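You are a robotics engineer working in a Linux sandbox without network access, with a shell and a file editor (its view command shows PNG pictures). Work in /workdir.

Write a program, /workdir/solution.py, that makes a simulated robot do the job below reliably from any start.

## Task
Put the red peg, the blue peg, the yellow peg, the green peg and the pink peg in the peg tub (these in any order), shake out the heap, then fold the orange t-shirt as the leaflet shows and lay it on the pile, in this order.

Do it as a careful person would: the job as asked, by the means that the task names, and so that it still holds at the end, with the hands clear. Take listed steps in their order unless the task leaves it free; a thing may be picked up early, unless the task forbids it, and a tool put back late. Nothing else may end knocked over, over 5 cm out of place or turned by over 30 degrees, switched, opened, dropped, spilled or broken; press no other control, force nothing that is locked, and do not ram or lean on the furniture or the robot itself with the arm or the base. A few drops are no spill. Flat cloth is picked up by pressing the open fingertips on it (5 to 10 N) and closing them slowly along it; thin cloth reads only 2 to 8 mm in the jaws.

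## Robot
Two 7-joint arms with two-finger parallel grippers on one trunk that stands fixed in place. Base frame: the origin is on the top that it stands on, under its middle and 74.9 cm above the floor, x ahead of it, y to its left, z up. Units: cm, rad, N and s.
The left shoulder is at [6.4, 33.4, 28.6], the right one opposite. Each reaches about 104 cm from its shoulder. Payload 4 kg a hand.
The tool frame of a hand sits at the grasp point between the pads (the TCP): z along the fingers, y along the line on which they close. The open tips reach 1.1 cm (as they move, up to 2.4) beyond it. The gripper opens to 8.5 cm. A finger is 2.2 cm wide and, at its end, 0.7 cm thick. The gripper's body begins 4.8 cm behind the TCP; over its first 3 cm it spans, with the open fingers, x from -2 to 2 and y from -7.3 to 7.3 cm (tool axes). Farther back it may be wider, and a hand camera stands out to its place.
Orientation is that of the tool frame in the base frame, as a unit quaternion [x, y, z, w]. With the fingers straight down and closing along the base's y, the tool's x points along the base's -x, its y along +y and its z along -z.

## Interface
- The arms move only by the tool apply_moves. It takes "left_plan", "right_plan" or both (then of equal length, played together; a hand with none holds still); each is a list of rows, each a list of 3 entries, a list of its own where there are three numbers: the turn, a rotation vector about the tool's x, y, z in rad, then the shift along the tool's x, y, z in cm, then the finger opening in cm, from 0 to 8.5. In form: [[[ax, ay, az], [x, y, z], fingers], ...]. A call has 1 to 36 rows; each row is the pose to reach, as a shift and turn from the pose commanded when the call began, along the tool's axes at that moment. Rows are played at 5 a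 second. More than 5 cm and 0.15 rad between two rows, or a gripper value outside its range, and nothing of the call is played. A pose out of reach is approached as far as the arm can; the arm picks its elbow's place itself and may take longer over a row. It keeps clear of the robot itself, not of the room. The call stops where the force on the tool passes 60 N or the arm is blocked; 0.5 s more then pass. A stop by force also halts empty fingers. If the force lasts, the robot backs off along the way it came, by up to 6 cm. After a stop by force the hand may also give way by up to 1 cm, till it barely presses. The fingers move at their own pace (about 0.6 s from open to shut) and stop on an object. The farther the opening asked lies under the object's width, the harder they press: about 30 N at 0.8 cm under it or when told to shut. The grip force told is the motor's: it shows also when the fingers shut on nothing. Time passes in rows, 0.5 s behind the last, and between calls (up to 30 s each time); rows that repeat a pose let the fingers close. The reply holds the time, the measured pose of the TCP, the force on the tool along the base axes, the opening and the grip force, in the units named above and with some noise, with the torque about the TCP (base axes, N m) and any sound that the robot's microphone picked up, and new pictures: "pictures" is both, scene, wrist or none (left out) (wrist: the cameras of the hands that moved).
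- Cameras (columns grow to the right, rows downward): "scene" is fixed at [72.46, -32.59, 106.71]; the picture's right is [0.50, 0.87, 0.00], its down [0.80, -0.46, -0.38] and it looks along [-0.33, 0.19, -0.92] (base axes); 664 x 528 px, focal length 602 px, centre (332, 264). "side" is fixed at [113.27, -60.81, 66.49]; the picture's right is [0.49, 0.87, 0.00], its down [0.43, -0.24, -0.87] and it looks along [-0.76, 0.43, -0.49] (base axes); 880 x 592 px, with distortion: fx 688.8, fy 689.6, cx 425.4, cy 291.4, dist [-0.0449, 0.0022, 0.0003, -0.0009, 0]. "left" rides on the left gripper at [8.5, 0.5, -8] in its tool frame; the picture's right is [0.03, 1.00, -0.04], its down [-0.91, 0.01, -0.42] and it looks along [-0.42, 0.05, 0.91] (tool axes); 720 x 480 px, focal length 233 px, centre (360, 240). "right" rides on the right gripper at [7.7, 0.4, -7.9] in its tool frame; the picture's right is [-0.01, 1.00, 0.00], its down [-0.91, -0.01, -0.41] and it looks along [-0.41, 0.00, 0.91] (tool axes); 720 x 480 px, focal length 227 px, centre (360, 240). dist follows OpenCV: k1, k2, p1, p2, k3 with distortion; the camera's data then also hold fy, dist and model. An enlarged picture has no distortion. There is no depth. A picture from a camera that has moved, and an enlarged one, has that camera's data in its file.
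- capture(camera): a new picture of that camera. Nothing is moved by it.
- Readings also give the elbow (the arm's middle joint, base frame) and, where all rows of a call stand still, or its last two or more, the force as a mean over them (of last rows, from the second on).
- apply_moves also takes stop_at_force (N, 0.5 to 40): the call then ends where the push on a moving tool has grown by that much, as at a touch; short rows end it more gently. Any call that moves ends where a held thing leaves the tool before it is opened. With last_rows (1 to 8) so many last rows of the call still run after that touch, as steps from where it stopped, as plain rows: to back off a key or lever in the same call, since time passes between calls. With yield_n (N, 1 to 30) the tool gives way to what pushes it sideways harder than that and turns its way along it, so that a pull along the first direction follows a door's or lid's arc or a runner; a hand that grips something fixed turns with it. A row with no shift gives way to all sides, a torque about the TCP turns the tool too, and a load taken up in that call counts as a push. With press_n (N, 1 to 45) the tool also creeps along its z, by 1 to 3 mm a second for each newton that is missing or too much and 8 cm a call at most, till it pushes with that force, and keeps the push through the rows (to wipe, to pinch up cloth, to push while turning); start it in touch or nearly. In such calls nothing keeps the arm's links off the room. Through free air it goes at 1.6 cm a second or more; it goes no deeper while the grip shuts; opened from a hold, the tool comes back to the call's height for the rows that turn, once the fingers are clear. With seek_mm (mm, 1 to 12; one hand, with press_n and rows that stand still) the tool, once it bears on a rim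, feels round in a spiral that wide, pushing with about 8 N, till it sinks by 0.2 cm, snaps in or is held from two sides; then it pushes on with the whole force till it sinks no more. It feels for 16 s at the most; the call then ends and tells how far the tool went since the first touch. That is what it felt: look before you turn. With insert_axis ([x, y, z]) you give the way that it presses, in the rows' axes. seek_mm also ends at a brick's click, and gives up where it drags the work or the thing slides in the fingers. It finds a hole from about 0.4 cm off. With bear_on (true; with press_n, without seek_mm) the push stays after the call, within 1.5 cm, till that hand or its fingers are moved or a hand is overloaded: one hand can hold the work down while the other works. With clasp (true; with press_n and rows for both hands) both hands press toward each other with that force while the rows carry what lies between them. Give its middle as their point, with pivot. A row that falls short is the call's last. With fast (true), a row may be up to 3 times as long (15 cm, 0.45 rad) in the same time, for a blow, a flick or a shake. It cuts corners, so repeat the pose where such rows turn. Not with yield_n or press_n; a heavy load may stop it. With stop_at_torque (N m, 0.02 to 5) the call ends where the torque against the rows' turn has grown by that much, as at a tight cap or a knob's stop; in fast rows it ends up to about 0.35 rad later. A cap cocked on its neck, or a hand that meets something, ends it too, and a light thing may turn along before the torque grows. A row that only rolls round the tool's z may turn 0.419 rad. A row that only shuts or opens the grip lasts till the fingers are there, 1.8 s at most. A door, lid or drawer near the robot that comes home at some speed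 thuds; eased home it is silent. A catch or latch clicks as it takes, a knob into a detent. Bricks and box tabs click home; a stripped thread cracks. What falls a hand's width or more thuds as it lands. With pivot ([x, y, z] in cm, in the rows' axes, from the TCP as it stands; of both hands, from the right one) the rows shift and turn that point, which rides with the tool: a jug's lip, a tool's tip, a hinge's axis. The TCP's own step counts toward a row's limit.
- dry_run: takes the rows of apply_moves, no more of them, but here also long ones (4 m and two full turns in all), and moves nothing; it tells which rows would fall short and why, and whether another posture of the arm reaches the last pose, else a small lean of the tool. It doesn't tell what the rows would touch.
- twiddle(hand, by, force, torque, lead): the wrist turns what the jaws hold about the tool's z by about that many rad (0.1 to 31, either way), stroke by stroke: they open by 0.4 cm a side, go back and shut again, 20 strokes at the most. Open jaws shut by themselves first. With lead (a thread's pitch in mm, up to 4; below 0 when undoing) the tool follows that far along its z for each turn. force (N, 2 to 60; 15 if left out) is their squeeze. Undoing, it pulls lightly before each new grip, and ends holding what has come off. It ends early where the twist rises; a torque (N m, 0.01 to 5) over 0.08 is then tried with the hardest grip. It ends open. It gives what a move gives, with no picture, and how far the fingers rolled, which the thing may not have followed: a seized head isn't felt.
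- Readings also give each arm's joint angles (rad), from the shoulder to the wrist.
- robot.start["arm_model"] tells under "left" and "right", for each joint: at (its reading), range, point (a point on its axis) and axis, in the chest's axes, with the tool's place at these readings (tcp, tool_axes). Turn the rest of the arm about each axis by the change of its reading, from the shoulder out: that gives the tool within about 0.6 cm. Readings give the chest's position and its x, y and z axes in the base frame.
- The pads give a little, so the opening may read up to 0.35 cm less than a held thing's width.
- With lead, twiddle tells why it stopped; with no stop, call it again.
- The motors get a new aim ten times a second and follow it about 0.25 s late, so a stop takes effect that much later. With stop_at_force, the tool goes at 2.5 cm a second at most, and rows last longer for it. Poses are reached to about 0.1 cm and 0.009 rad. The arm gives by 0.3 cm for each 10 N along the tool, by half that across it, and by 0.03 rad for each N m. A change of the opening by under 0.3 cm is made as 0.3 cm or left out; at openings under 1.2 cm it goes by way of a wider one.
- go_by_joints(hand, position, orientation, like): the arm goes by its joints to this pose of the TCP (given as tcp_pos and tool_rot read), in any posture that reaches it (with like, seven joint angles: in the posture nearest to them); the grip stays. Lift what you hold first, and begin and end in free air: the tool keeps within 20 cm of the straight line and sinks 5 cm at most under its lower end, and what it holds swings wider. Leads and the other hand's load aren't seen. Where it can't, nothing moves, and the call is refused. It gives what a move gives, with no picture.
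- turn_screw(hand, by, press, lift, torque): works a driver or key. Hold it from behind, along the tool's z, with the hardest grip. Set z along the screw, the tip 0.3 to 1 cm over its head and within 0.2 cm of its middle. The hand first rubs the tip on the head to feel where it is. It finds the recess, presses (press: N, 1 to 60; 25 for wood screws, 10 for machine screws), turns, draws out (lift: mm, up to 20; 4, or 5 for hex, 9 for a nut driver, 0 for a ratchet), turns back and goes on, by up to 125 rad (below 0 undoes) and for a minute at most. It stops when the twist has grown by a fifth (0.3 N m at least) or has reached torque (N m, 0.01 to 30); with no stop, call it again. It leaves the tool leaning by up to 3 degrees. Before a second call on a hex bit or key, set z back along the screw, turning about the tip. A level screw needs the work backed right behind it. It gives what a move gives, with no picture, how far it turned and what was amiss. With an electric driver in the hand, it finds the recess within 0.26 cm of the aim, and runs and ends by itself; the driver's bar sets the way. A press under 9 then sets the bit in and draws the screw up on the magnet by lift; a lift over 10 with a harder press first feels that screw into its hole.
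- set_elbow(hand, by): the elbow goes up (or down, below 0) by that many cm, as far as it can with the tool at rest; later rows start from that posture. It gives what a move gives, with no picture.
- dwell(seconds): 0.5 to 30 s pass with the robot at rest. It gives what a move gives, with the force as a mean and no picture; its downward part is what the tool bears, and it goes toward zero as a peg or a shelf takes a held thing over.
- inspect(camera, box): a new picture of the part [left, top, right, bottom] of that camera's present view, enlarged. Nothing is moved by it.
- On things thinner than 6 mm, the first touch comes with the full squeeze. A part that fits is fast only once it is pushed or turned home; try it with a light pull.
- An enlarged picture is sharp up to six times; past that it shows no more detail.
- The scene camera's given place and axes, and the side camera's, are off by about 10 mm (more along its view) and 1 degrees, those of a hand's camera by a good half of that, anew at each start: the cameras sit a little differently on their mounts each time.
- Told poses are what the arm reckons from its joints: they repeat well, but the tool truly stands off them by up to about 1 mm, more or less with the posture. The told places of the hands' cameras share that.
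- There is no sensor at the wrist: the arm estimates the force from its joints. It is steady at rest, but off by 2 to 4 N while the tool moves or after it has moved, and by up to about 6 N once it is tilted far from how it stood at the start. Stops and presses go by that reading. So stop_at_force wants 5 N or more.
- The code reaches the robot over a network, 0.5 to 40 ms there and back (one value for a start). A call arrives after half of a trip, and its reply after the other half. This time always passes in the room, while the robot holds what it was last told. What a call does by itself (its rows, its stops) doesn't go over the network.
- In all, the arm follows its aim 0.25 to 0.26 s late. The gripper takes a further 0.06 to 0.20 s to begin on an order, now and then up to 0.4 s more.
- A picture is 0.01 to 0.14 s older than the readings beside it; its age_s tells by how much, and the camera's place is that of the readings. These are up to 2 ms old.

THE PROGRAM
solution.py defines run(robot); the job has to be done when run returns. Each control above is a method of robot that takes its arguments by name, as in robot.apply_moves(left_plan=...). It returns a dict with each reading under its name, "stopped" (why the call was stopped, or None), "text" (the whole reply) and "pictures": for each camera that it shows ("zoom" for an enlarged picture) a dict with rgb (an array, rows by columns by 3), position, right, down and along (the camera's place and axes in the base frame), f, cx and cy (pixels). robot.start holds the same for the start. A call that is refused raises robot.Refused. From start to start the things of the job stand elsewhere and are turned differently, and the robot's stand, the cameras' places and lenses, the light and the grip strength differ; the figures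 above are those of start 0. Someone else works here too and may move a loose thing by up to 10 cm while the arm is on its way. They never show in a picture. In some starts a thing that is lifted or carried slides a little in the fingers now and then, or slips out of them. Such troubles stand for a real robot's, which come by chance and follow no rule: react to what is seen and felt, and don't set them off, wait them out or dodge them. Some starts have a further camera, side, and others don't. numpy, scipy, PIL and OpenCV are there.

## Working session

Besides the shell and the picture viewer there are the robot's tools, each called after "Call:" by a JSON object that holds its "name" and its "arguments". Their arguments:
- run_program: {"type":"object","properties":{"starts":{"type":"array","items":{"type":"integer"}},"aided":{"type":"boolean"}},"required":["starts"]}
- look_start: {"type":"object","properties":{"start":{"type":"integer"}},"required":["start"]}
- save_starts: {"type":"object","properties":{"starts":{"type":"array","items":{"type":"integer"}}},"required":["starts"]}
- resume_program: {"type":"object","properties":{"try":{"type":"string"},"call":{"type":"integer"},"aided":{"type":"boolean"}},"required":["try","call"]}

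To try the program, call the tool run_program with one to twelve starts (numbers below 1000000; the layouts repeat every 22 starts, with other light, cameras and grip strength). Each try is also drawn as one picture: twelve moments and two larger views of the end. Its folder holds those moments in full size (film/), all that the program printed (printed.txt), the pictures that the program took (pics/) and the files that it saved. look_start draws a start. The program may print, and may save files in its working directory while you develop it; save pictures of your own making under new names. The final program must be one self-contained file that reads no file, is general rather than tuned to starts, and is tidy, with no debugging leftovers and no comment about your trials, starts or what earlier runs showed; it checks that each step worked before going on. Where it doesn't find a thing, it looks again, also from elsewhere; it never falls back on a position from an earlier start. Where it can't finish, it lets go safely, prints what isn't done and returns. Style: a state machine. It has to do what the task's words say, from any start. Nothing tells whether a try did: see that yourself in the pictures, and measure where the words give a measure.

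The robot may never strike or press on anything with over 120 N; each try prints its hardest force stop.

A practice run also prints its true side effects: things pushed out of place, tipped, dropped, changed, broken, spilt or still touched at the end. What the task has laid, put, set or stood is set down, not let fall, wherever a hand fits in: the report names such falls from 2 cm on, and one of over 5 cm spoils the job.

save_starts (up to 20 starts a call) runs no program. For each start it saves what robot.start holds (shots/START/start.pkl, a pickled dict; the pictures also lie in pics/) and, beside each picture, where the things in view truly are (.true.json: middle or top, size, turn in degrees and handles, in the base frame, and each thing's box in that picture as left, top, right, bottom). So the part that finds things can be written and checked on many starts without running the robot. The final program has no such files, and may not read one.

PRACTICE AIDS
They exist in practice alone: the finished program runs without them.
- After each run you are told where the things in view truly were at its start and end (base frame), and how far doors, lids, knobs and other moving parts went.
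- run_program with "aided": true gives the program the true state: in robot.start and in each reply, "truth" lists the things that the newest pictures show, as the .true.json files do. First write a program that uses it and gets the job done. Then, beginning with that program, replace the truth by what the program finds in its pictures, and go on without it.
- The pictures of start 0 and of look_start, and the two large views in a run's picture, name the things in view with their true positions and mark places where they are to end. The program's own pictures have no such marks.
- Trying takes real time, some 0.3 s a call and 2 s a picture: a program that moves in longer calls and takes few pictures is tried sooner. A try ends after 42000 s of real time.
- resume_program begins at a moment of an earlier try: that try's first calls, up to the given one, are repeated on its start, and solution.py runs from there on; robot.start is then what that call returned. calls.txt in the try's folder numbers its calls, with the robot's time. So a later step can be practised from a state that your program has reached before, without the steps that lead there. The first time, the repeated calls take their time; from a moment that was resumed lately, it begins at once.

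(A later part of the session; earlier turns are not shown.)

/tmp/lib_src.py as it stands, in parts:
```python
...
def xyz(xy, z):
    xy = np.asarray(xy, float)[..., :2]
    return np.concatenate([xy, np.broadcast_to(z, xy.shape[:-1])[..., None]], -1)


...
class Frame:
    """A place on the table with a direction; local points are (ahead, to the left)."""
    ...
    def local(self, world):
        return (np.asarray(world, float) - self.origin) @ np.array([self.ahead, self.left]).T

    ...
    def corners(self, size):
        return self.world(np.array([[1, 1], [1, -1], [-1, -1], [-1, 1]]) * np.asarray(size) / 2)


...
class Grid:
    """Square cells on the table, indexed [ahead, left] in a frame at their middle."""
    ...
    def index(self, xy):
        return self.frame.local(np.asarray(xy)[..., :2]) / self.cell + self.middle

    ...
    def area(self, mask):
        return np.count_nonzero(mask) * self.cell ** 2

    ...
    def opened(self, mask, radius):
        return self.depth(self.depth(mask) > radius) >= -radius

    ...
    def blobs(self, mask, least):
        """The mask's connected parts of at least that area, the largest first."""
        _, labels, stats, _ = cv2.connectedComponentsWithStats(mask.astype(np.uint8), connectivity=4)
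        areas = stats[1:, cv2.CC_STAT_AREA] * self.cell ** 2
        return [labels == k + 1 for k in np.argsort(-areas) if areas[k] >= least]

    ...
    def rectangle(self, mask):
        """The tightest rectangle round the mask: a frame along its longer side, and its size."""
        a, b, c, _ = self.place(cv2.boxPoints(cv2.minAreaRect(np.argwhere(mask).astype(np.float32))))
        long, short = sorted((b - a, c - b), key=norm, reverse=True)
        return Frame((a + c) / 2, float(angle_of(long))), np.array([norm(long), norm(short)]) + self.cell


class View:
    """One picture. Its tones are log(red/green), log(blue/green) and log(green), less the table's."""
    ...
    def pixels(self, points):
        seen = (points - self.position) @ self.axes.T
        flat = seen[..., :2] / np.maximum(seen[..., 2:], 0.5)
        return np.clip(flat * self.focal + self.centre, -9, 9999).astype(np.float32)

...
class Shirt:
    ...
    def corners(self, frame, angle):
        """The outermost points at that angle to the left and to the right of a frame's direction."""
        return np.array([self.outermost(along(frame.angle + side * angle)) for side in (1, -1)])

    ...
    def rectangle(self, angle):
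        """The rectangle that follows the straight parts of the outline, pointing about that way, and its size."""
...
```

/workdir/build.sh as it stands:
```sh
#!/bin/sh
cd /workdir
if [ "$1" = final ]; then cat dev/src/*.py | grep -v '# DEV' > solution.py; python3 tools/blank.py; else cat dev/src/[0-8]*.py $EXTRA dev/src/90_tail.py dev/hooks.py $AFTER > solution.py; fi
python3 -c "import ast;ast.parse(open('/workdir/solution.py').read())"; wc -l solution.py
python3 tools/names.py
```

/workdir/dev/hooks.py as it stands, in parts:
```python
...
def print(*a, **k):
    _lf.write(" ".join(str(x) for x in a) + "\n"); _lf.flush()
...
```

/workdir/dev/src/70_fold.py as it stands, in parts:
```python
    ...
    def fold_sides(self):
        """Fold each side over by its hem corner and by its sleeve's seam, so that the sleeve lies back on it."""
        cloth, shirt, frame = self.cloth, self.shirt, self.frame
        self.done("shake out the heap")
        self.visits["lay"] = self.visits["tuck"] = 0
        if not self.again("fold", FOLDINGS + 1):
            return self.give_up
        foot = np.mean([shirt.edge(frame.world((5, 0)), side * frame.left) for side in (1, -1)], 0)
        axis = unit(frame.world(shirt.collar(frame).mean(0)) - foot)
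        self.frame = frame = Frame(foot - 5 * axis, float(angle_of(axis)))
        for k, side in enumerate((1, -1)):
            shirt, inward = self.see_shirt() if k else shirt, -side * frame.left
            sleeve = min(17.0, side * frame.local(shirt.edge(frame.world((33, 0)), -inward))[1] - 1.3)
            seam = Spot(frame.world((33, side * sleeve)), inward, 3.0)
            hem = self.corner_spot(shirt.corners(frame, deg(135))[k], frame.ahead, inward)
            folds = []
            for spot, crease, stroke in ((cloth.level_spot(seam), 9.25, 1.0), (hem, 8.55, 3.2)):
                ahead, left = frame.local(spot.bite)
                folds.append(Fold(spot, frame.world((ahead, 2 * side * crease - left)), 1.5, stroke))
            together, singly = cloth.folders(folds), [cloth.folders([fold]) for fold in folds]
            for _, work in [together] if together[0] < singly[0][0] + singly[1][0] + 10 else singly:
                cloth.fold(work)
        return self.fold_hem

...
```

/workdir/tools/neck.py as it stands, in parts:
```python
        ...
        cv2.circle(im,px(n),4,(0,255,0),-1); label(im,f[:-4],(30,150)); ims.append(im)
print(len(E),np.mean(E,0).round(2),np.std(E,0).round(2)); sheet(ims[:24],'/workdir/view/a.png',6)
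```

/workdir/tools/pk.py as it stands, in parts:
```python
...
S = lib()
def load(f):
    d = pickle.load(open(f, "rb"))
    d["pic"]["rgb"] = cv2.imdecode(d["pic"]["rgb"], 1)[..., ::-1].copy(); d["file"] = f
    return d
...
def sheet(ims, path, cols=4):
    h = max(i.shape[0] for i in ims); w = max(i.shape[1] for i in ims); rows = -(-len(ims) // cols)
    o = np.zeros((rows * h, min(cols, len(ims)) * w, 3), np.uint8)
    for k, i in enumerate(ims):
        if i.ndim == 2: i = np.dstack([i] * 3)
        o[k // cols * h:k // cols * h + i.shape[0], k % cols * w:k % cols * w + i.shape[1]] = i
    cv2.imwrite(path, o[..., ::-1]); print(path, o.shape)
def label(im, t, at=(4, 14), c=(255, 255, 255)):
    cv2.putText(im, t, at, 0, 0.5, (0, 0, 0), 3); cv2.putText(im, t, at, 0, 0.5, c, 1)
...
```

Call:
{"name": "run_program", "arguments": {"starts": [156,157,158,159,160,161,162,163,164,165,166,167]}}

```text
start 156: the program ran to its end; ended at 778 s after 408 calls; force stops 0; side effects: none; picture: runs/048_start156/film.png
truly, at the start (base frame, cm): red peg middle [21.2, -16.1, 1.2], turned 96.0 degrees; peg tub inside top [26.3, -4.5, 1.0], turned 2.0 degrees; blue peg middle [26.6, -15.7, 1.2], turned 90.0 degrees; yellow peg middle [12.3, -22.4, 0.3], turned -63.0 degrees; green peg middle [23.3, -25.8, 1.2], turned 86.0 degrees; pink peg middle [29.2, -30.4, 1.2], turned -139.0 degrees; orange t-shirt middle [53.8, 4.0, 2.9], its own corners (two of the hem, then the upper outer ends) [[56.1, -3.6, -0.2], [53.6, 3.3, -0.2], [62.3, 11.1, -0.2], [47.6, -3.1, -0.2]], the middle of its top edge [54.1, 12.7, 0.2], 21% lying open; peg tub middle [26.3, -4.5, 2.4], turned 2.0 degrees; folding leaflet middle [42.3, 27.5, 13.0], turned 6.0 degrees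; peg board middle [26.5, -14.5, 0.2], turned 2.0 degrees
truly, at the end (base frame, cm): red peg middle [22.7, -4.9, 1.6], turned 92.0 degrees; peg tub inside top [26.3, -4.5, 1.0], turned 2.0 degrees; blue peg middle [29.8, -4.1, 1.6], turned 92.0 degrees; yellow peg middle [24.1, -4.7, 1.8], turned -91.0 degrees; green peg middle [26.3, -4.8, 1.6], turned 92.0 degrees; pink peg middle [28.1, -4.3, 1.6], turned -88.0 degrees; orange t-shirt middle [84.1, -13.9, 6.2], its own corners (two of the hem, then the upper outer ends) [[81.6, -6.5, 5.1], [89.6, -11.4, 5.5], [92.7, -10.9, 4.9], [78.9, -5.7, 5.4]], the middle of its top edge [89.5, -2.7, 4.2], 30% lying open; folding leaflet middle [42.3, 27.5, 13.0], turned 6.0 degrees
lay_on_pile: a move fell short

start 157: the program ran to its end; ended at 607 s after 327 calls; force stops 0; side effects: none; picture: runs/048_start157/film.png
truly, at the start (base frame, cm): red peg middle [23.1, -24.8, 0.9], turned 99.0 degrees; peg tub inside top [27.5, -12.9, 0.7], turned 5.0 degrees; blue peg middle [15.6, -30.9, 0.0], turned 156.0 degrees; yellow peg middle [33.9, -24.1, 0.9], turned 96.0 degrees; green peg middle [25.8, -34.3, 0.9], turned 89.0 degrees; pink peg middle [18.1, -38.7, 0.2], turned 62.0 degrees; orange t-shirt middle [59.0, -1.0, 2.6], its own corners (two of the hem, then the upper outer ends) [[59.5, -8.9, -0.4], [58.6, -1.7, -0.4], [68.8, 4.0, -0.5], [51.3, -6.5, -0.5]], the middle of its top edge [61.2, 7.4, -0.1], 21% lying open; peg tub middle [27.5, -12.9, 2.1], turned 5.0 degrees; peg board middle [28.4, -22.8, -0.1], turned 5.0 degrees; folding leaflet middle [59.0, 23.3, 12.7], turned 0.0 degrees
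truly, at the end (base frame, cm): red peg middle [23.2, -13.2, 1.3], turned 99.0 degrees; peg tub inside top [27.1, -13.0, 0.7], turned 4.0 degrees; blue peg middle [27.1, -13.2, 1.3], turned 100.0 degrees; yellow peg middle [30.5, -12.6, 1.3], turned 94.0 degrees; green peg middle [24.6, -13.0, 1.5], turned 96.0 degrees; pink peg middle [28.9, -12.7, 1.5], turned -86.0 degrees; orange t-shirt middle [94.3, -12.8, 5.8], its own corners (two of the hem, then the upper outer ends) [[85.5, -7.0, 5.2], [93.1, -3.6, 5.7], [99.5, -6.4, 5.0], [84.4, -12.7, 6.2]], the middle of its top edge [89.5, -2.4, 4.6], 28% lying open; folding leaflet middle [59.0, 23.3, 12.7], turned 0.0 degrees
fold_sides: the fingers closed on nothing
recover: a move fell short
fold_sides: what was held left the fingers

start 158: the program ran to its end; ended at 579 s after 298 calls; force stops 0; side effects: none; picture: runs/048_start158/film.png
truly, at the start (base frame, cm): red peg middle [17.7, -20.1, 1.2], turned 91.0 degrees; peg tub inside top [23.7, -8.9, 1.0], turned -3.0 degrees; blue peg middle [23.1, -20.1, 1.2], turned 85.0 degrees; yellow peg middle [28.5, -21.0, 1.2], turned 88.0 degrees; green peg middle [10.7, -18.5, 0.3], turned 103.0 degrees; pink peg middle [27.5, -34.4, 1.2], turned -128.0 degrees; orange t-shirt middle [63.2, -1.9, 2.9], its own corners (two of the hem, then the upper outer ends) [[63.6, -9.8, -0.2], [62.9, -2.6, -0.2], [73.1, 2.9, -0.2], [55.5, -7.3, -0.2]], the middle of its top edge [65.6, 6.4, 0.2], 21% lying open; folding leaflet middle [65.9, 23.3, 12.9], turned 3.0 degrees; peg tub middle [23.7, -8.9, 2.4], turned -3.0 degrees
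truly, at the end (base frame, cm): red peg middle [27.1, -9.2, 1.6], turned 90.0 degrees; peg tub inside top [23.7, -8.9, 1.0], turned -3.0 degrees; blue peg middle [20.1, -9.1, 1.6], turned 94.0 degrees; yellow peg middle [24.1, -8.5, 1.6], turned 80.0 degrees; green peg middle [21.8, -8.7, 1.6], turned 88.0 degrees; pink peg middle [25.6, -8.7, 2.8], turned -93.0 degrees; orange t-shirt middle [90.3, -25.9, 6.2], its own corners (two of the hem, then the upper outer ends) [[89.6, -14.2, 5.2], [96.8, -19.1, 5.8], [95.2, -29.7, 5.8], [88.6, -20.8, 6.7]], the middle of its top edge [95.3, -16.7, 4.9], 26% lying open; folding leaflet middle [65.9, 23.3, 12.9], turned 3.0 degrees
study_pile: go_by_joints was refused: it found no way there; nothing moved

start 159: the program ran to its end; ended at 530 s after 277 calls; force stops 0; side effects: none; picture: runs/048_start159/film.png
truly, at the start (base frame, cm): red peg middle [22.6, -22.3, 1.4], turned 101.0 degrees; peg tub inside top [26.7, -10.3, 1.2], turned 7.0 degrees; blue peg middle [15.4, -22.2, 0.5], turned 114.0 degrees; yellow peg middle [33.4, -21.4, 1.4], turned 98.0 degrees; green peg middle [20.4, -36.3, 1.2], turned -26.0 degrees; pink peg middle [32.4, -30.8, 1.4], turned 104.0 degrees; orange t-shirt middle [56.9, 0.5, 3.0], its own corners (two of the hem, then the upper outer ends) [[58.6, -7.3, 0.0], [56.6, -0.3, 0.0], [65.8, 6.9, 0.0], [50.1, -6.2, 0.0]], the middle of its top edge [57.7, 9.1, 0.4], 21% lying open; peg tub middle [26.7, -10.3, 2.6], turned 7.0 degrees; folding leaflet middle [61.1, 25.6, 13.1], turned 1.0 degrees; peg board middle [27.8, -20.2, 0.3], turned 7.0 degrees
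truly, at the end (base frame, cm): red peg middle [23.0, -10.6, 1.8], turned 96.0 degrees; peg tub inside top [26.7, -10.3, 1.2], turned 6.0 degrees; blue peg middle [26.7, -10.1, 1.8], turned 99.0 degrees; yellow peg middle [30.4, -9.7, 1.8], turned 91.0 degrees; green peg middle [28.3, -9.2, 1.8], turned 94.0 degrees; pink peg middle [24.8, -10.4, 2.3], turned 94.0 degrees; orange t-shirt middle [90.7, -10.8, 6.3], its own corners (two of the hem, then the upper outer ends) [[88.3, -1.2, 5.3], [97.2, -3.9, 5.8], [97.7, -9.8, 6.8], [84.4, -7.8, 6.5]], the middle of its top edge [93.7, 0.3, 5.1], 28% lying open; folding leaflet middle [61.1, 25.6, 13.1], turned 1.0 degrees

start 160: the program ran to its end; ended at 676 s after 346 calls; force stops 0; side effects: none; picture: runs/048_start160/film.png
truly, at the start (base frame, cm): red peg middle [18.6, -22.6, 1.5], turned 96.0 degrees; peg tub inside top [23.5, -10.9, 1.3], turned 2.0 degrees; blue peg middle [29.8, -37.3, 1.4], turned 75.0 degrees; yellow peg middle [29.4, -22.5, 1.5], turned 93.0 degrees; green peg middle [14.8, -38.2, 1.2], turned -119.0 degrees; pink peg middle [11.4, -14.6, 0.6], turned 75.0 degrees; orange t-shirt middle [59.3, -3.8, 3.1], its own corners (two of the hem, then the upper outer ends) [[63.1, -10.8, 0.1], [59.3, -4.5, 0.1], [66.2, 4.9, 0.1], [54.7, -12.0, 0.1]], the middle of its top edge [57.9, 4.8, 0.5], 21% lying open; peg tub middle [23.5, -10.9, 2.7], turned 2.0 degrees
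truly, at the end (base frame, cm): red peg middle [18.6, -10.5, 1.9], turned 101.0 degrees; peg tub inside top [22.8, -10.7, 1.3], turned 1.0 degrees; blue peg middle [21.3, -10.1, 1.9], turned 94.0 degrees; yellow peg middle [22.9, -10.5, 1.9], turned 89.0 degrees; green peg middle [24.5, -11.1, 1.9], turned -91.0 degrees; pink peg middle [26.6, -10.1, 1.9], turned 92.0 degrees; orange t-shirt middle [83.9, -23.9, 6.4], its own corners (two of the hem, then the upper outer ends) [[81.4, -15.9, 5.3], [90.3, -20.0, 5.5], [92.3, -19.5, 5.7], [75.9, -16.5, 5.8]], the middle of its top edge [87.2, -12.3, 5.2], 30% lying open; folding leaflet middle [65.6, 23.1, 13.2], turned 6.0 degrees

start 161: the program ran to its end; ended at 468 s after 250 calls; force stops 0; side effects: none; picture: runs/048_start161/film.png
truly, at the start (base frame, cm): red peg middle [26.6, -38.3, 1.4], turned -149.0 degrees; peg tub inside top [26.9, -13.6, 1.2], turned 0.0 degrees; blue peg middle [26.9, -24.8, 1.4], turned 88.0 degrees; yellow peg middle [33.2, -39.1, 1.4], turned -34.0 degrees; green peg middle [16.3, -39.7, 0.7], turned -42.0 degrees; pink peg middle [13.8, -21.7, 0.5], turned 66.0 degrees; orange t-shirt middle [59.7, -5.2, 3.1], its own corners (two of the hem, then the upper outer ends) [[61.4, -12.9, 0.0], [59.4, -5.9, 0.0], [68.6, 1.3, 0.0], [53.0, -11.9, 0.0]], the middle of its top edge [60.5, 3.5, 0.4], 20% lying open; peg tub middle [26.9, -13.6, 2.6], turned 0.0 degrees; folding leaflet middle [62.5, 20.6, 13.2], turned 3.0 degrees; peg board middle [26.9, -23.6, 0.3], turned 0.0 degrees
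truly, at the end (base frame, cm): red peg middle [27.0, -13.7, 1.8], turned -89.0 degrees; peg tub inside top [26.9, -13.6, 1.2], turned 0.0 degrees; blue peg middle [23.5, -13.8, 1.8], turned 90.0 degrees; yellow peg middle [25.2, -13.5, 1.8], turned -91.0 degrees; green peg middle [28.4, -13.5, 2.0], turned -86.0 degrees; pink peg middle [30.4, -13.5, 1.8], turned 92.0 degrees; orange t-shirt middle [89.6, -19.6, 6.5], its own corners (two of the hem, then the upper outer ends) [[81.8, -15.2, 5.4], [91.4, -10.8, 5.7], [94.6, -16.0, 7.3], [88.6, -14.1, 7.1]], the middle of its top edge [86.1, -8.5, 5.1], 29% lying open; folding leaflet middle [62.5, 20.6, 13.2], turned 3.0 degrees

start 162: the program ran to its end; ended at 537 s after 299 calls; force stops 0; side effects: none; picture: runs/048_start162/film.png
truly, at the start (base frame, cm): red peg middle [23.0, -15.8, 1.5], turned 100.0 degrees; peg tub inside top [27.1, -3.7, 1.3], turned 6.0 degrees; blue peg middle [16.7, -19.8, 0.6], turned -81.0 degrees; yellow peg middle [33.8, -14.9, 1.5], turned 97.0 degrees; green peg middle [32.3, -28.1, 1.5], turned 32.0 degrees; pink peg middle [17.2, -29.5, 0.6], turned -76.0 degrees; orange t-shirt middle [64.5, 9.2, 3.1], its own corners (two of the hem, then the upper outer ends) [[66.7, 1.6, 0.1], [64.3, 8.5, 0.1], [73.1, 16.2, 0.1], [58.2, 2.2, 0.1]], the middle of its top edge [64.9, 17.9, 0.5], 21% lying open; folding leaflet middle [51.0, 32.4, 13.2], turned 0.0 degrees; peg board middle [28.2, -13.7, 0.4], turned 6.0 degrees; peg tub middle [27.1, -3.7, 2.7], turned 6.0 degrees
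truly, at the end (base frame, cm): red peg middle [23.7, -4.0, 1.9], turned 96.0 degrees; peg tub inside top [27.1, -3.7, 1.3], turned 6.0 degrees; blue peg middle [28.0, -3.9, 1.9], turned -81.0 degrees; yellow peg middle [30.9, -3.5, 1.9], turned 97.0 degrees; green peg middle [26.0, -3.8, 2.1], turned 92.0 degrees; pink peg middle [29.3, -3.7, 2.8], turned -85.0 degrees; orange t-shirt middle [94.4, -8.6, 6.4], its own corners (two of the hem, then the upper outer ends) [[88.3, -2.9, 5.2], [96.8, 1.7, 5.9], [96.3, -4.4, 6.3], [87.1, -9.4, 6.1]], the middle of its top edge [87.0, 1.0, 5.2], 29% lying open; folding leaflet middle [51.0, 32.4, 13.2], turned 0.0 degrees

start 163: the program ran to its end; ended at 509 s after 268 calls; force stops 0; side effects: none; picture: runs/048_start163/film.png
truly, at the start (base frame, cm): red peg middle [18.4, -21.3, 0.9], turned 95.0 degrees; peg tub inside top [23.5, -9.7, 0.7], turned 1.0 degrees; blue peg middle [23.8, -20.9, 0.9], turned 89.0 degrees; yellow peg middle [8.2, -12.1, 0.0], turned -116.0 degrees; green peg middle [9.9, -23.0, 0.0], turned 136.0 degrees; pink peg middle [27.4, -30.6, 0.9], turned 98.0 degrees; orange t-shirt middle [54.4, 3.8, 2.6], its own corners (two of the hem, then the upper outer ends) [[56.3, -3.9, -0.4], [54.1, 3.1, -0.4], [63.2, 10.5, -0.5], [47.8, -3.0, -0.5]], the middle of its top edge [55.1, 12.5, -0.1], 20% lying open; folding leaflet middle [47.9, 28.4, 12.7], turned 2.0 degrees; peg tub middle [23.5, -9.7, 2.1], turned 1.0 degrees
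truly, at the end (base frame, cm): red peg middle [27.1, -9.6, 1.3], turned 92.0 degrees; peg tub inside top [23.5, -9.7, 0.7], turned 1.0 degrees; blue peg middle [20.1, -10.1, 1.3], turned 93.0 degrees; yellow peg middle [23.4, -9.6, 1.3], turned -88.0 degrees; green peg middle [21.8, -9.3, 1.3], turned 90.0 degrees; pink peg middle [25.3, -9.4, 1.3], turned 93.0 degrees; orange t-shirt middle [89.1, -8.5, 5.9], its own corners (two of the hem, then the upper outer ends) [[80.8, -4.3, 5.1], [86.8, 1.1, 4.7], [89.2, -4.0, 6.0], [86.4, -9.7, 6.3]], the middle of its top edge [81.7, -0.6, 4.9], 27% lying open; folding leaflet middle [47.9, 28.4, 12.7], turned 2.0 degrees

start 164: the program ran to its end; ended at 438 s after 241 calls; force stops 0; side effects: none; picture: runs/048_start164/film.png
truly, at the start (base frame, cm): red peg middle [20.1, -18.7, 1.4], turned 104.0 degrees; peg tub inside top [23.5, -6.4, 1.2], turned 10.0 degrees; blue peg middle [10.1, -9.7, 0.5], turned -104.0 degrees; yellow peg middle [30.8, -17.1, 1.4], turned 101.0 degrees; green peg middle [21.6, -33.1, 1.4], turned 119.0 degrees; pink peg middle [29.7, -31.3, 1.4], turned 44.0 degrees; orange t-shirt middle [57.7, 4.0, 3.1], its own corners (two of the hem, then the upper outer ends) [[61.0, -3.2, 0.0], [57.6, 3.3, 0.0], [65.2, 12.1, 0.0], [52.5, -3.8, 0.0]], the middle of its top edge [56.9, 12.7, 0.4], 20% lying open; folding leaflet middle [43.8, 28.2, 13.2], turned 5.0 degrees; peg tub middle [23.5, -6.4, 2.6], turned 10.0 degrees
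truly, at the end (base frame, cm): red peg middle [20.1, -6.9, 1.8], turned 101.0 degrees; peg tub inside top [23.5, -6.4, 1.2], turned 10.0 degrees; blue peg middle [23.5, -6.5, 1.8], turned -79.0 degrees; yellow peg middle [26.8, -5.7, 1.8], turned 99.0 degrees; green peg middle [25.1, -6.3, 1.8], turned 101.0 degrees; pink peg middle [21.8, -6.5, 1.8], turned 97.0 degrees; orange t-shirt middle [82.4, -12.5, 6.4], its own corners (two of the hem, then the upper outer ends) [[74.8, -4.9, 4.6], [89.3, -6.2, 5.6], [91.3, -8.7, 6.5], [75.5, -5.1, 6.9]], the middle of its top edge [85.7, -0.1, 5.0], 31% lying open; folding leaflet middle [43.8, 28.2, 13.2], turned 5.0 degrees
shake_out: what was held left the fingers

start 165: the program ran to its end; ended at 485 s after 262 calls; force stops 0; side effects: none; picture: runs/048_start165/film.png
truly, at the start (base frame, cm): red peg middle [13.2, -18.8, 0.5], turned 103.0 degrees; peg tub inside top [24.8, -9.1, 1.2], turned 3.0 degrees; blue peg middle [25.3, -20.3, 1.4], turned 91.0 degrees; yellow peg middle [30.7, -20.6, 1.4], turned 94.0 degrees; green peg middle [22.1, -30.4, 1.4], turned 87.0 degrees; pink peg middle [30.3, -33.7, 1.4], turned -150.0 degrees; orange t-shirt middle [61.8, 0.4, 3.0], its own corners (two of the hem, then the upper outer ends) [[62.8, -7.5, 0.0], [61.5, -0.3, 0.0], [71.3, 6.0, 0.0], [54.5, -5.7, 0.0]], the middle of its top edge [63.5, 8.9, 0.4], 21% lying open; folding leaflet middle [58.7, 27.9, 13.1], turned -3.0 degrees; peg tub middle [24.8, -9.1, 2.6], turned 3.0 degrees
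truly, at the end (base frame, cm): red peg middle [24.9, -8.8, 1.8], turned 94.0 degrees; peg tub inside top [24.8, -9.1, 1.2], turned 3.0 degrees; blue peg middle [21.2, -9.4, 1.8], turned 90.0 degrees; yellow peg middle [28.6, -8.8, 1.8], turned 90.0 degrees; green peg middle [22.8, -9.5, 1.9], turned 85.0 degrees; pink peg middle [27.2, -9.0, 1.9], turned -87.0 degrees; orange t-shirt middle [92.4, -18.7, 6.3], its own corners (two of the hem, then the upper outer ends) [[83.3, -13.6, 5.1], [95.7, -8.6, 5.4], [97.4, -12.3, 6.5], [83.9, -20.2, 6.5]], the middle of its top edge [86.8, -9.1, 5.1], 28% lying open; folding leaflet middle [58.7, 27.9, 13.1], turned -3.0 degrees

start 166: the program ran to its end; ended at 463 s after 254 calls; force stops 0; side effects: none; picture: runs/048_start166/film.png
truly, at the start (base frame, cm): red peg middle [22.8, -24.0, 1.3], turned 99.0 degrees; peg tub inside top [27.3, -12.1, 1.1], turned 5.0 degrees; blue peg middle [14.2, -20.4, 0.4], turned -74.0 degrees; yellow peg middle [33.6, -23.4, 1.3], turned 96.0 degrees; green peg middle [16.3, -33.8, 0.4], turned -85.0 degrees; pink peg middle [33.8, -37.1, 1.3], turned 52.0 degrees; orange t-shirt middle [58.2, -2.5, 2.9], its own corners (two of the hem, then the upper outer ends) [[56.5, -10.3, -0.1], [57.7, -3.1, -0.1], [69.1, -0.5, -0.1], [49.3, -5.7, -0.1]], the middle of its top edge [62.7, 4.9, 0.3], 20% lying open; peg tub middle [27.3, -12.1, 2.5], turned 5.0 degrees; folding leaflet middle [56.2, 25.0, 13.0], turned 1.0 degrees
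truly, at the end (base frame, cm): red peg middle [28.3, -12.3, 1.7], turned 97.0 degrees; peg tub inside top [27.3, -12.1, 1.1], turned 5.0 degrees; blue peg middle [27.8, -11.8, 2.9], turned -84.0 degrees; yellow peg middle [30.6, -11.7, 1.7], turned 95.0 degrees; green peg middle [25.3, -13.0, 1.7], turned -78.0 degrees; pink peg middle [29.5, -11.5, 3.0], turned 94.0 degrees; orange t-shirt middle [89.3, -17.7, 6.1], its own corners (two of the hem, then the upper outer ends) [[83.3, -11.0, 5.0], [94.5, -9.5, 4.9], [94.1, -15.5, 5.7], [79.3, -13.9, 6.8]], the middle of its top edge [88.1, -5.5, 5.0], 29% lying open; folding leaflet middle [56.2, 25.0, 13.0], turned 1.0 degrees

start 167: the program ran to its end; ended at 498 s after 269 calls; force stops 0; side effects: none; picture: runs/048_start167/film.png
truly, at the start (base frame, cm): red peg middle [19.2, -19.5, 1.4], turned 93.0 degrees; peg tub inside top [24.8, -8.1, 1.2], turned -1.0 degrees; blue peg middle [24.6, -19.3, 1.4], turned 87.0 degrees; yellow peg middle [30.0, -20.0, 1.4], turned 90.0 degrees; green peg middle [10.7, -22.5, 0.5], turned -122.0 degrees; pink peg middle [26.4, -32.7, 1.4], turned 157.0 degrees; orange t-shirt middle [53.9, -0.2, 3.1], its own corners (two of the hem, then the upper outer ends) [[55.0, -8.0, 0.0], [53.6, -0.9, 0.0], [63.3, 5.5, 0.0], [46.6, -6.3, 0.0]], the middle of its top edge [55.4, 8.4, 0.4], 21% lying open; folding leaflet middle [51.3, 25.2, 13.2], turned 2.0 degrees; peg tub middle [24.8, -8.1, 2.6], turned -1.0 degrees
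truly, at the end (base frame, cm): red peg middle [28.6, -8.5, 1.8], turned 90.0 degrees; peg tub inside top [24.8, -8.1, 1.2], turned -1.0 degrees; blue peg middle [20.9, -8.8, 1.8], turned 93.0 degrees; yellow peg middle [24.6, -8.2, 1.8], turned 89.0 degrees; green peg middle [22.9, -8.1, 1.8], turned -92.0 degrees; pink peg middle [26.9, -8.5, 2.0], turned 93.0 degrees; orange t-shirt middle [98.6, -14.6, 6.2], its own corners (two of the hem, then the upper outer ends) [[92.3, -8.3, 5.2], [104.1, -5.4, 5.7], [104.4, -7.3, 6.1], [91.1, -14.6, 6.8]], the middle of its top edge [95.7, -2.8, 5.1], 30% lying open; folding leaflet middle [51.3, 25.2, 13.2], turned 2.0 degrees
fetch_pile: the hands did not hold the board
```

```bash
cd /workdir; ls runs/048_start156 runs/048_start156/film; ls runs/048_start156/pics | tail -14; cat tools/final.py; head -c 600 runs/048_start156/calls.txt; cat runs/048_start156/pics/$(ls runs/048_start156/pics | grep json | tail -1)
```

```text
runs/048_start156:
calls.txt
film
film.png
pics
printed.txt
solution.py

runs/048_start156/film:
00_0s.png
01_42s.png
02_64s.png
03_100s.png
04_129s.png
05_185s.png
06_235s.png
07_330s.png
08_410s.png
09_566s.png
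10_666s.png
11_778s.png
415_zoom.json
415_zoom.png
426_right.json
426_right.png
427_zoom.json
427_zoom.png
436_right.json
436_right.png
437_zoom.json
437_zoom.png
440_left.json
440_left.png
456_right.json
456_right.png
"""truth at each check_pile, in the true pile frame"""
import sys,math,re; sys.path.insert(0,'/workdir/tools')
from pk import *
first=True
for run in map(int,sys.argv[1:]):
  for s in sorted(int(d.split('start')[1]) for d in glob.glob(f'/workdir/runs/{run:03d}_start*')):
    txt=open(f'/workdir/runs/{run:03d}_start{s}/log.txt').read().split('\n')
    M={int(m[1]):{k:float(v) for k,v in re.findall(r'(\w+)=(\S+)',l)} for l in txt if (m:=re.match(r'   M c(\d+) check_pile',l))}
    for n in list(M)[-1:]:
        d=pickle.load(open(f'/workdir/runs/{run:03d}_start{s}/p{n:03d}.pkl','rb')); t=d['truth']['orange t-shirt']; c=d['truth']['folded cream t-shirt']; m=M[n]
        if first: print(t); print(c); first=False
        p=un(d['mem']['room']['pile']); P=S.Frame(np.array(c['centre'][:2]),p.angle+S.wrap(math.radians(c['yaw']+90)-p.angle,math.pi))
        print(f"{run}:{s}:{n} size {t.get('size')} seen {m['length']},{m['width']} mid {P.local(t['centre'][:2]).round(1)} seen {m['dv']:.1f},{m['du']:.1f} neck {P.local(t['neck'][:2]).round(1)} seen {m['nu']:.1f} top {t['top_z']-c['centre'][2]-1.05:.1f} pile_err {P.local(p.origin).round(1)} {math.degrees(p.angle-P.angle):.0f} ang {math.degrees(P.angle):.0f}")
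1 1.6 s apply_moves
2 10.3 s go_by_joints
3 17.5 s go_by_joints
4 17.5 s capture
5 17.5 s capture
6 20.1 s apply_moves
7 20.1 s capture
8 20.1 s capture
9 23.3 s apply_moves
10 23.3 s capture
11 23.4 s capture
12 28.0 s apply_moves
13 30.7 s set_elbow
14 33.4 s set_elbow
15 36.9 s apply_moves
16 37.6 s apply_moves
17 41.9 s apply_moves
18 41.9 s capture
19 44.7 s apply_moves
20 46.9 s set_elbow
21 46.9 s capture
22 48.1 s apply_moves
23 49.7 s apply_moves
24 50.8 s apply_moves
25 52.1 s apply_moves
26 54.2 s apply_moves
27 55.4 s set_elbow
28 55.4 s capture
29 58.0 s apply_moves
30 59.0 s set_{"position": [76.94, -14.75, 35.88], "right": [-0.3531, -0.9254, 0.138], "down": [-0.9218, 0.3693, 0.1175], "along": [-0.1597, -0.0857, -0.9834], "f": 258.4, "cx": 360.0, "cy": 240.0, "age_s": 0.104}
```

```bash
cd /workdir && cat > tools/ends.py <<'EOF'
"""ends.py RUN: last zoom of each start, seen from above, with the measured size"""
import sys,json,math; sys.path.insert(0,'/workdir/tools')
from pk import *
run=int(sys.argv[1]); ims=[]; K=int(os.environ.get('K',1))
def pic(f):
    p=json.load(open(f[:-4]+'.json')); p['rgb']=cv2.imread(f)[...,::-1].copy(); return S.View(p,'left')
for d in sorted(glob.glob(f'/workdir/runs/{run:03d}_start*'),key=lambda d:int(d.split('start')[1])):
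    s=d.split('start')[1]
    if sys.argv[2:] and s not in sys.argv[2:]: continue
    for f in sorted(glob.glob(d+'/pics/*_zoom.png'))[-K:]:
        v=pic(f); z=5.8
        h,w=v.rgb.shape[:2]; ray=np.r_[(np.array([w/2,h/2])-v.centre)/v.focal,1]@v.axes
        c=(v.position+ray*(z-v.position[2])/ray[2])[:2]
        def top(fr,size,cell):
            g=S.Grid(fr,size,cell); return g,cv2.remap(v.rgb,v.pixels(S.xyz(g.xy,z)),None,cv2.INTER_LINEAR)
        g,im=top(S.Frame(c,0.),(44,44),0.1); t=np.log(cv2.GaussianBlur(im.astype(np.float32),(0,0),1)+4); red=t[...,0]-t[...,1]
        m=g.blobs(S.ndimage.binary_fill_holes(g.opened(red>0.62*np.percentile(red,90),0.3)),50)
        if not m: continue
        m=m[0]; fr,size=g.rectangle(m)
        sun=m&(red<0.5*np.percentile(red,90))
        if sun.any() and fr.local(g.xy[sun].mean(0))[0]<0: fr.angle+=math.pi
        g,im=top(fr,(32,28),0.1)
        px=lambda p: tuple(int(round(c)) for c in g.index(p)[::-1])
        cv2.polylines(im,[np.array([px(p) for p in fr.corners((22,18))])],True,(0,0,255),1)
        label(im,f"{s}:{os.path.basename(f)[:3]} box {size[0]:.1f}x{size[1]:.1f}"); ims.append(im)
sheet(ims,'/workdir/view/a.png',int(os.environ.get('N',6)))
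EOF
python3 tools/ends.py 48
```

```text
/workdir/view/a.png (640, 1680, 3)
```

View /workdir/view/a.png

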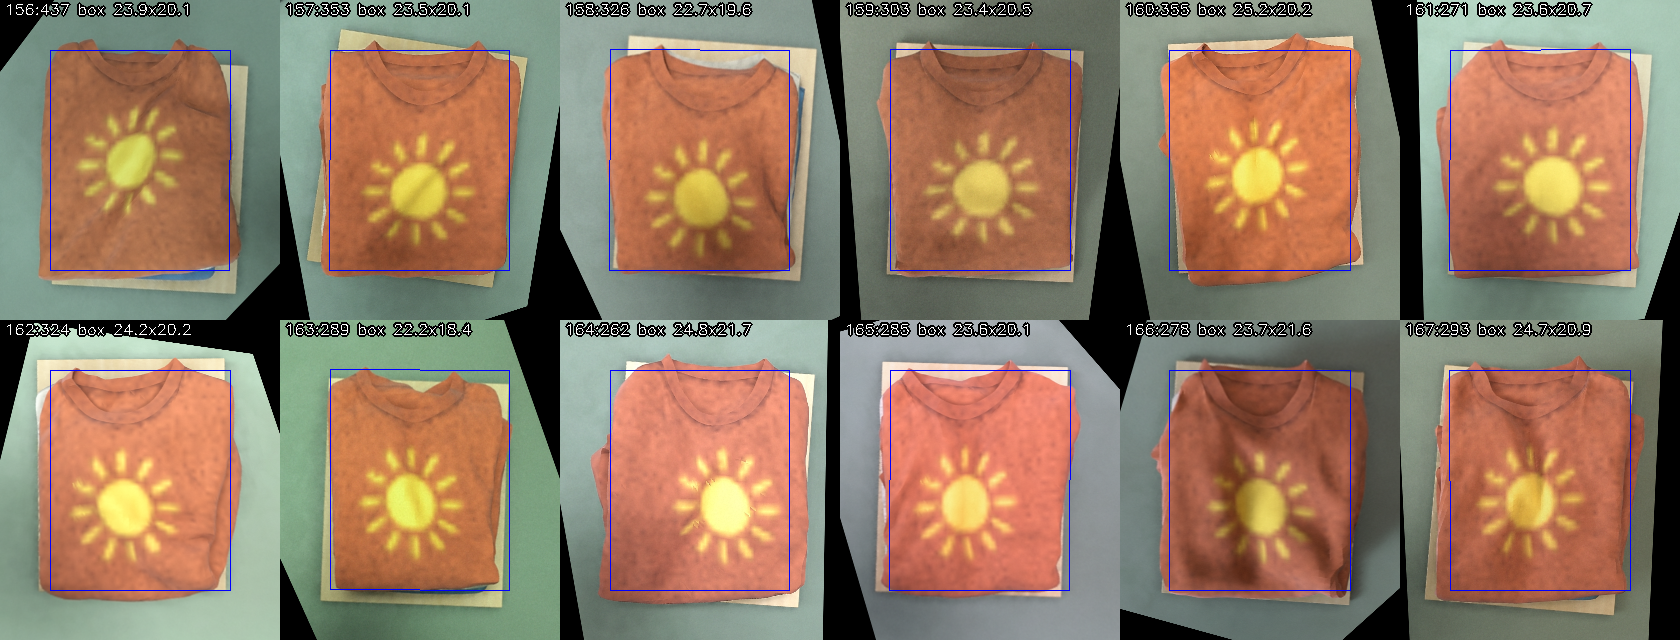

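```bash
cd /workdir && python3 tools/final.py 46 47 2>&1 | cut -c1-420; python3 tools/ends.py 46
```

```text
{'name': 'orange t-shirt', 'centre': [76.0, -0.8, 5.6], 'corners': [[78.3, 12.7, 5.4], [62.3, 0.4, 4.9], [73.8, -13.1, 5.8], [89.7, -1.3, 4.7]], 'top_z': 7.9, 'own_corners': [[78.8, 7.6, 5.0], [85.4, -0.8, 5.6], [82.4, -4.0, 5.9], [79.2, 1.3, 4.9]], 'lies_open': 0.29, 'neck': [85.3, 5.1, 4.4], 'call': 336}
{'name': 'folded cream t-shirt', 'centre': [76.8, 0.1, 3.1], 'size': [18.9, 22.9, 2.1], 'yaw': -55.0, 'tilt': 0, 'foot_top_z': [2.1, 4.2], 'call': 336}
46:132:336 size None seen 22.4,18.8 mid [-1.2 -0.3] seen 0.0,-0.1 neck [ 9.8 -0.8] seen -0.6 top 3.8 pile_err [-0.5 -0.1] 0 ang 35
46:133:312 size None seen 22.3,18.1 mid [-1.4 -0.2] seen 0.3,-0.3 neck [ 9.8 -1.1] seen -1.1 top 4.4 pile_err [-0.2  0.1] -0 ang 192
46:134:238 size None seen 22.3,17.7 mid [-1.3  0.4] seen 0.1,0.2 neck [9.9 0.5] seen 0.1 top 4.2 pile_err [-0.5  0.1] 2 ang 4
46:135:220 size None seen 23.2,18.9 mid [-0.8 -0.9] seen 1.0,-0.5 neck [10.9  0. ] seen 0.8 top 4.5 pile_err [-0.6 -0.3] 0 ang 47
46:136:219 size None seen 24.5,19.0 mid [-0.9 -0.5] seen 1.0,-0.3 neck [12.  -0.5] seen -0.8 top 3.8 pile_err [-0.4 -0.1] 1 ang 44
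46:137:252 size None seen 23.1,18.8 mid [-1.2 -0.9] seen 0.2,-0.7 neck [10.6  0.3] seen 0.2 top 3.5 pile_err [-0.4 -0.3] 2 ang 75
46:138:269 size None seen 22.4,19.6 mid [-1.4 -1.1] seen 0.0,-1.4 neck [10.1  0.7] seen 0.2 top 4.4 pile_err [-0.1  0.1] 1 ang 119
46:139:312 size None seen 23.3,19.4 mid [-1.2 -0.5] seen 0.4,-0.3 neck [10.6  1.3] seen 1.3 top 3.2 pile_err [-0.6 -0. ] 2 ang 73
46:140:277 size None seen 24.0,18.3 mid [1.2 0.4] seen 0.9,-0.7 neck [12.2  0.6] seen 0.9 top 3.8 pile_err [1.2 1.1] -1 ang 32
46:141:251 size None seen 23.4,18.0 mid [-1.9  0. ] seen -0.2,-0.3 neck [10.3  0.6] seen -0.4 top 3.7 pile_err [-0.5 -0.2] 2 ang 37
46:142:223 size None seen 23.1,19.1 mid [-2.  -0.1] seen -0.6,-0.2 neck [ 9.7 -0.7] seen -1.0 top 3.5 pile_err [-0.3  0.2] 0 ang 73
46:143:229 size None seen 22.9,17.6 mid [-0.9 -0.2] seen 0.5,0.1 neck [10.8  0.3] seen 0.0 top 3.5 pile_err [-0.3 -0.1] 2 ang 53
47:144:253 size None seen 22.5,19.6 mid [-1.5  0.2] seen -0.2,-0.2 neck [ 9.8 -0.8] seen -0.4 top 4.1 pile_err [-0.3  0. ] 0 ang 43
47:145:227 size None seen 23.2,18.6 mid [-1.6 -0.6] seen 0.3,-0.2 neck [9.9 0.1] seen 0.7 top 4.0 pile_err [-0.6 -0.5] 1 ang 21
47:146:249 size None seen 23.4,18.4 mid [-1.6  0.6] seen -0.4,0.6 neck [9.5 1.8] seen 1.5 top 3.2 pile_err [-0.   0.1] 2 ang 178
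47:147:269 size None seen 23.1,19.0 mid [-1.4  0.9] seen -0.2,0.6 neck [10.2  0.7] seen 0.3 top 3.9 pile_err [-0.3 -0.1] 1 ang 37
47:149:258 size None seen 22.0,16.7 mid [-0.2  0.1] seen 1.0,0.5 neck [11.2  0.2] seen -0.4 top 4.6 pile_err [-0.2 -0. ] 2 ang 191
47:150:223 size None seen 23.1,17.6 mid [-1.1 -0. ] seen 0.2,-0.3 neck [10.3  0.3] seen -0.4 top 4.2 pile_err [-0.1 -0.1] 2 ang 88
47:151:285 size None seen 23.3,18.6 mid [-1.1  0.6] seen 0.3,0.2 neck [10.4  0.6] seen 0.4 top 3.8 pile_err [-0.2  0.1] 1 ang 174
47:152:334 size None seen 22.8,18.1 mid [-1.   0.2] seen -0.0,0.9 neck [11.1  0. ] seen 0.4 top 3.8 pile_err [-0.1  0.1] 0 ang 186
47:153:235 size None seen 22.2,18.0 mid [-1.   0.5] seen -0.0,0.4 neck [9.3 1.3] seen 0.8 top 3.8 pile_err [-0.4 -0. ] 3 ang 184
47:155:239 size None seen 22.4,18.4 mid [-1.9  0.1] seen 1.1,-0.0 neck [10.3 -0.5] seen -0.8 top 4.0 pile_err [-0.9  0.1] 0 ang 177
/workdir/view/a.png (640, 1680, 3)
```

View /workdir/view/a.png

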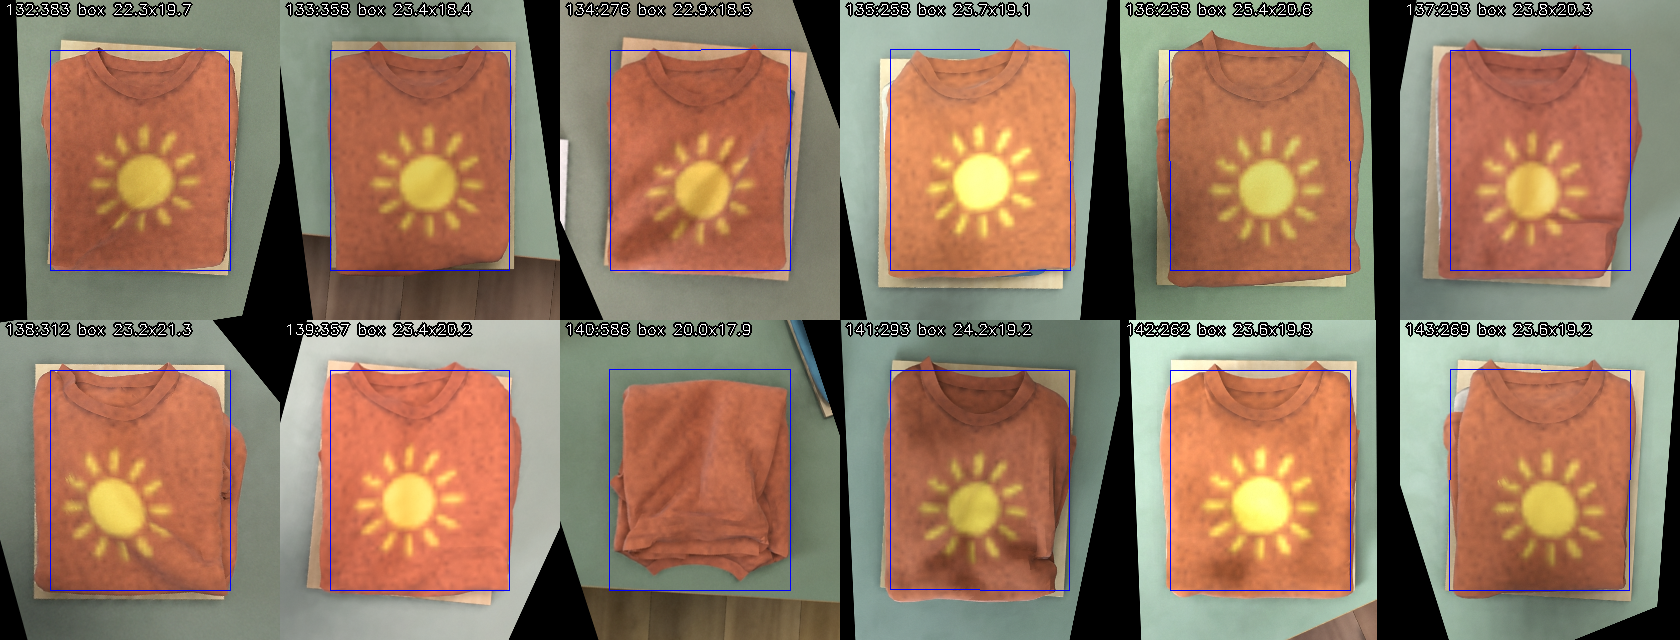

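```bash
cd /workdir && cat > tools/widths.py <<'EOF'
import sys,json,math; sys.path.insert(0,'/workdir/tools')
from pk import *
R=[]
def pic(f):
    p=json.load(open(f[:-4]+'.json')); p['rgb']=cv2.imread(f)[...,::-1].copy(); return S.View(p,'left')
for run in map(int,sys.argv[1:]):
  for d in sorted(glob.glob(f'/workdir/runs/{run:03d}_start*')):
    for f in sorted(glob.glob(d+'/pics/*_zoom.png'))[-1:]:
        v=pic(f); z=5.8
        h,w=v.rgb.shape[:2]; ray=np.r_[(np.array([w/2,h/2])-v.centre)/v.focal,1]@v.axes
        c=(v.position+ray*(z-v.position[2])/ray[2])[:2]
        g=S.Grid(S.Frame(c,0.),(44,44),0.1); im=cv2.remap(v.rgb,v.pixels(S.xyz(g.xy,z)),None,cv2.INTER_LINEAR)
        t=np.log(cv2.GaussianBlur(im.astype(np.float32),(0,0),1)+4); red=t[...,0]-t[...,1]
        m=g.blobs(S.ndimage.binary_fill_holes(g.opened(red>0.62*np.percentile(red,90),0.3)),50)[0]; fr,size=g.rectangle(m)
        sun=m&(red<0.5*np.percentile(red,90))
        if g.area(sun)<5 or size[0]>28: continue
        if fr.local(g.xy[sun].mean(0))[0]>0: fr.angle+=math.pi
        L=fr.local(g.xy[m]); a=L[:,0]+size[0]/2
        R.append([*size]+[np.ptp(L[np.abs(a-k)<0.2,1]) for k in (3,6,10,14,17,19)]+[np.ptp(L[np.abs(L[:,1]-k)<0.2,0]) for k in (-7.5,0,7.5)]+[g.area(m)])
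R=np.array(R); np.set_printoptions(suppress=True,linewidth=150)
print(len(R),'boxL boxW w3 w6 w10 w14 w17 w19 l-7.5 l0 l7.5 area'); 
for f in (np.mean,np.std,np.min,np.max): print(f(R,0).round(1))
EOF
python3 tools/widths.py 46 47 48; grep -h 'M c[0-9]* fold_hem' runs/04[67]_start*/log.txt | python3 -c "
import sys,re,numpy as np
R=[dict((k,float(v)) for k,v in re.findall(r'(\w+)=(\S+)',l)) for l in sys.stdin]
for k in R[0]: print(k, np.mean([r[k] for r in R]).round(2), np.std([r[k] for r in R]).round(2))"
```

```text
33 boxL boxW w3 w6 w10 w14 w17 w19 l-7.5 l0 l7.5 area
[ 23.7  19.8  18.1  18.1  18.6  19.3  19.2  18.4  21.2  22.   21.7 408.7]
[ 0.8  1.   1.   1.   0.9  1.   0.8  0.9  0.8  0.8  1.  25.3]
[ 22.2  17.7  15.9  16.3  16.6  17.6  17.3  15.8  19.   19.7  19.4 347.7]
[ 25.4  21.7  20.4  20.2  20.5  21.3  20.7  19.8  22.7  23.8  23.6 464.9]
length 43.29 0.72
width 17.88 0.64
out 1.03 0.67
off 0.05 0.37
w3 16.54 0.73
w20 18.03 0.61
w35 18.09 1.01
```

```bash
cd /workdir && sed -i 's/((cloth.level_spot(seam), 9.25, 1.0), (hem, 8.55, 3.2))/((cloth.level_spot(seam), 8.95, 1.0), (hem, 8.45, 3.2))/' dev/src/70_fold.py && ./build.sh final && diff solution.py bak/final41.py; cp -r dev/src bak/src42; cp solution.py bak/final42.py
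```

```text
2368 solution.py
undefined spot pt 679
2134c2134
<             for spot, crease, stroke in ((cloth.level_spot(seam), 8.95, 1.0), (hem, 8.45, 3.2)):
---
>             for spot, crease, stroke in ((cloth.level_spot(seam), 9.25, 1.0), (hem, 8.55, 3.2)):
```

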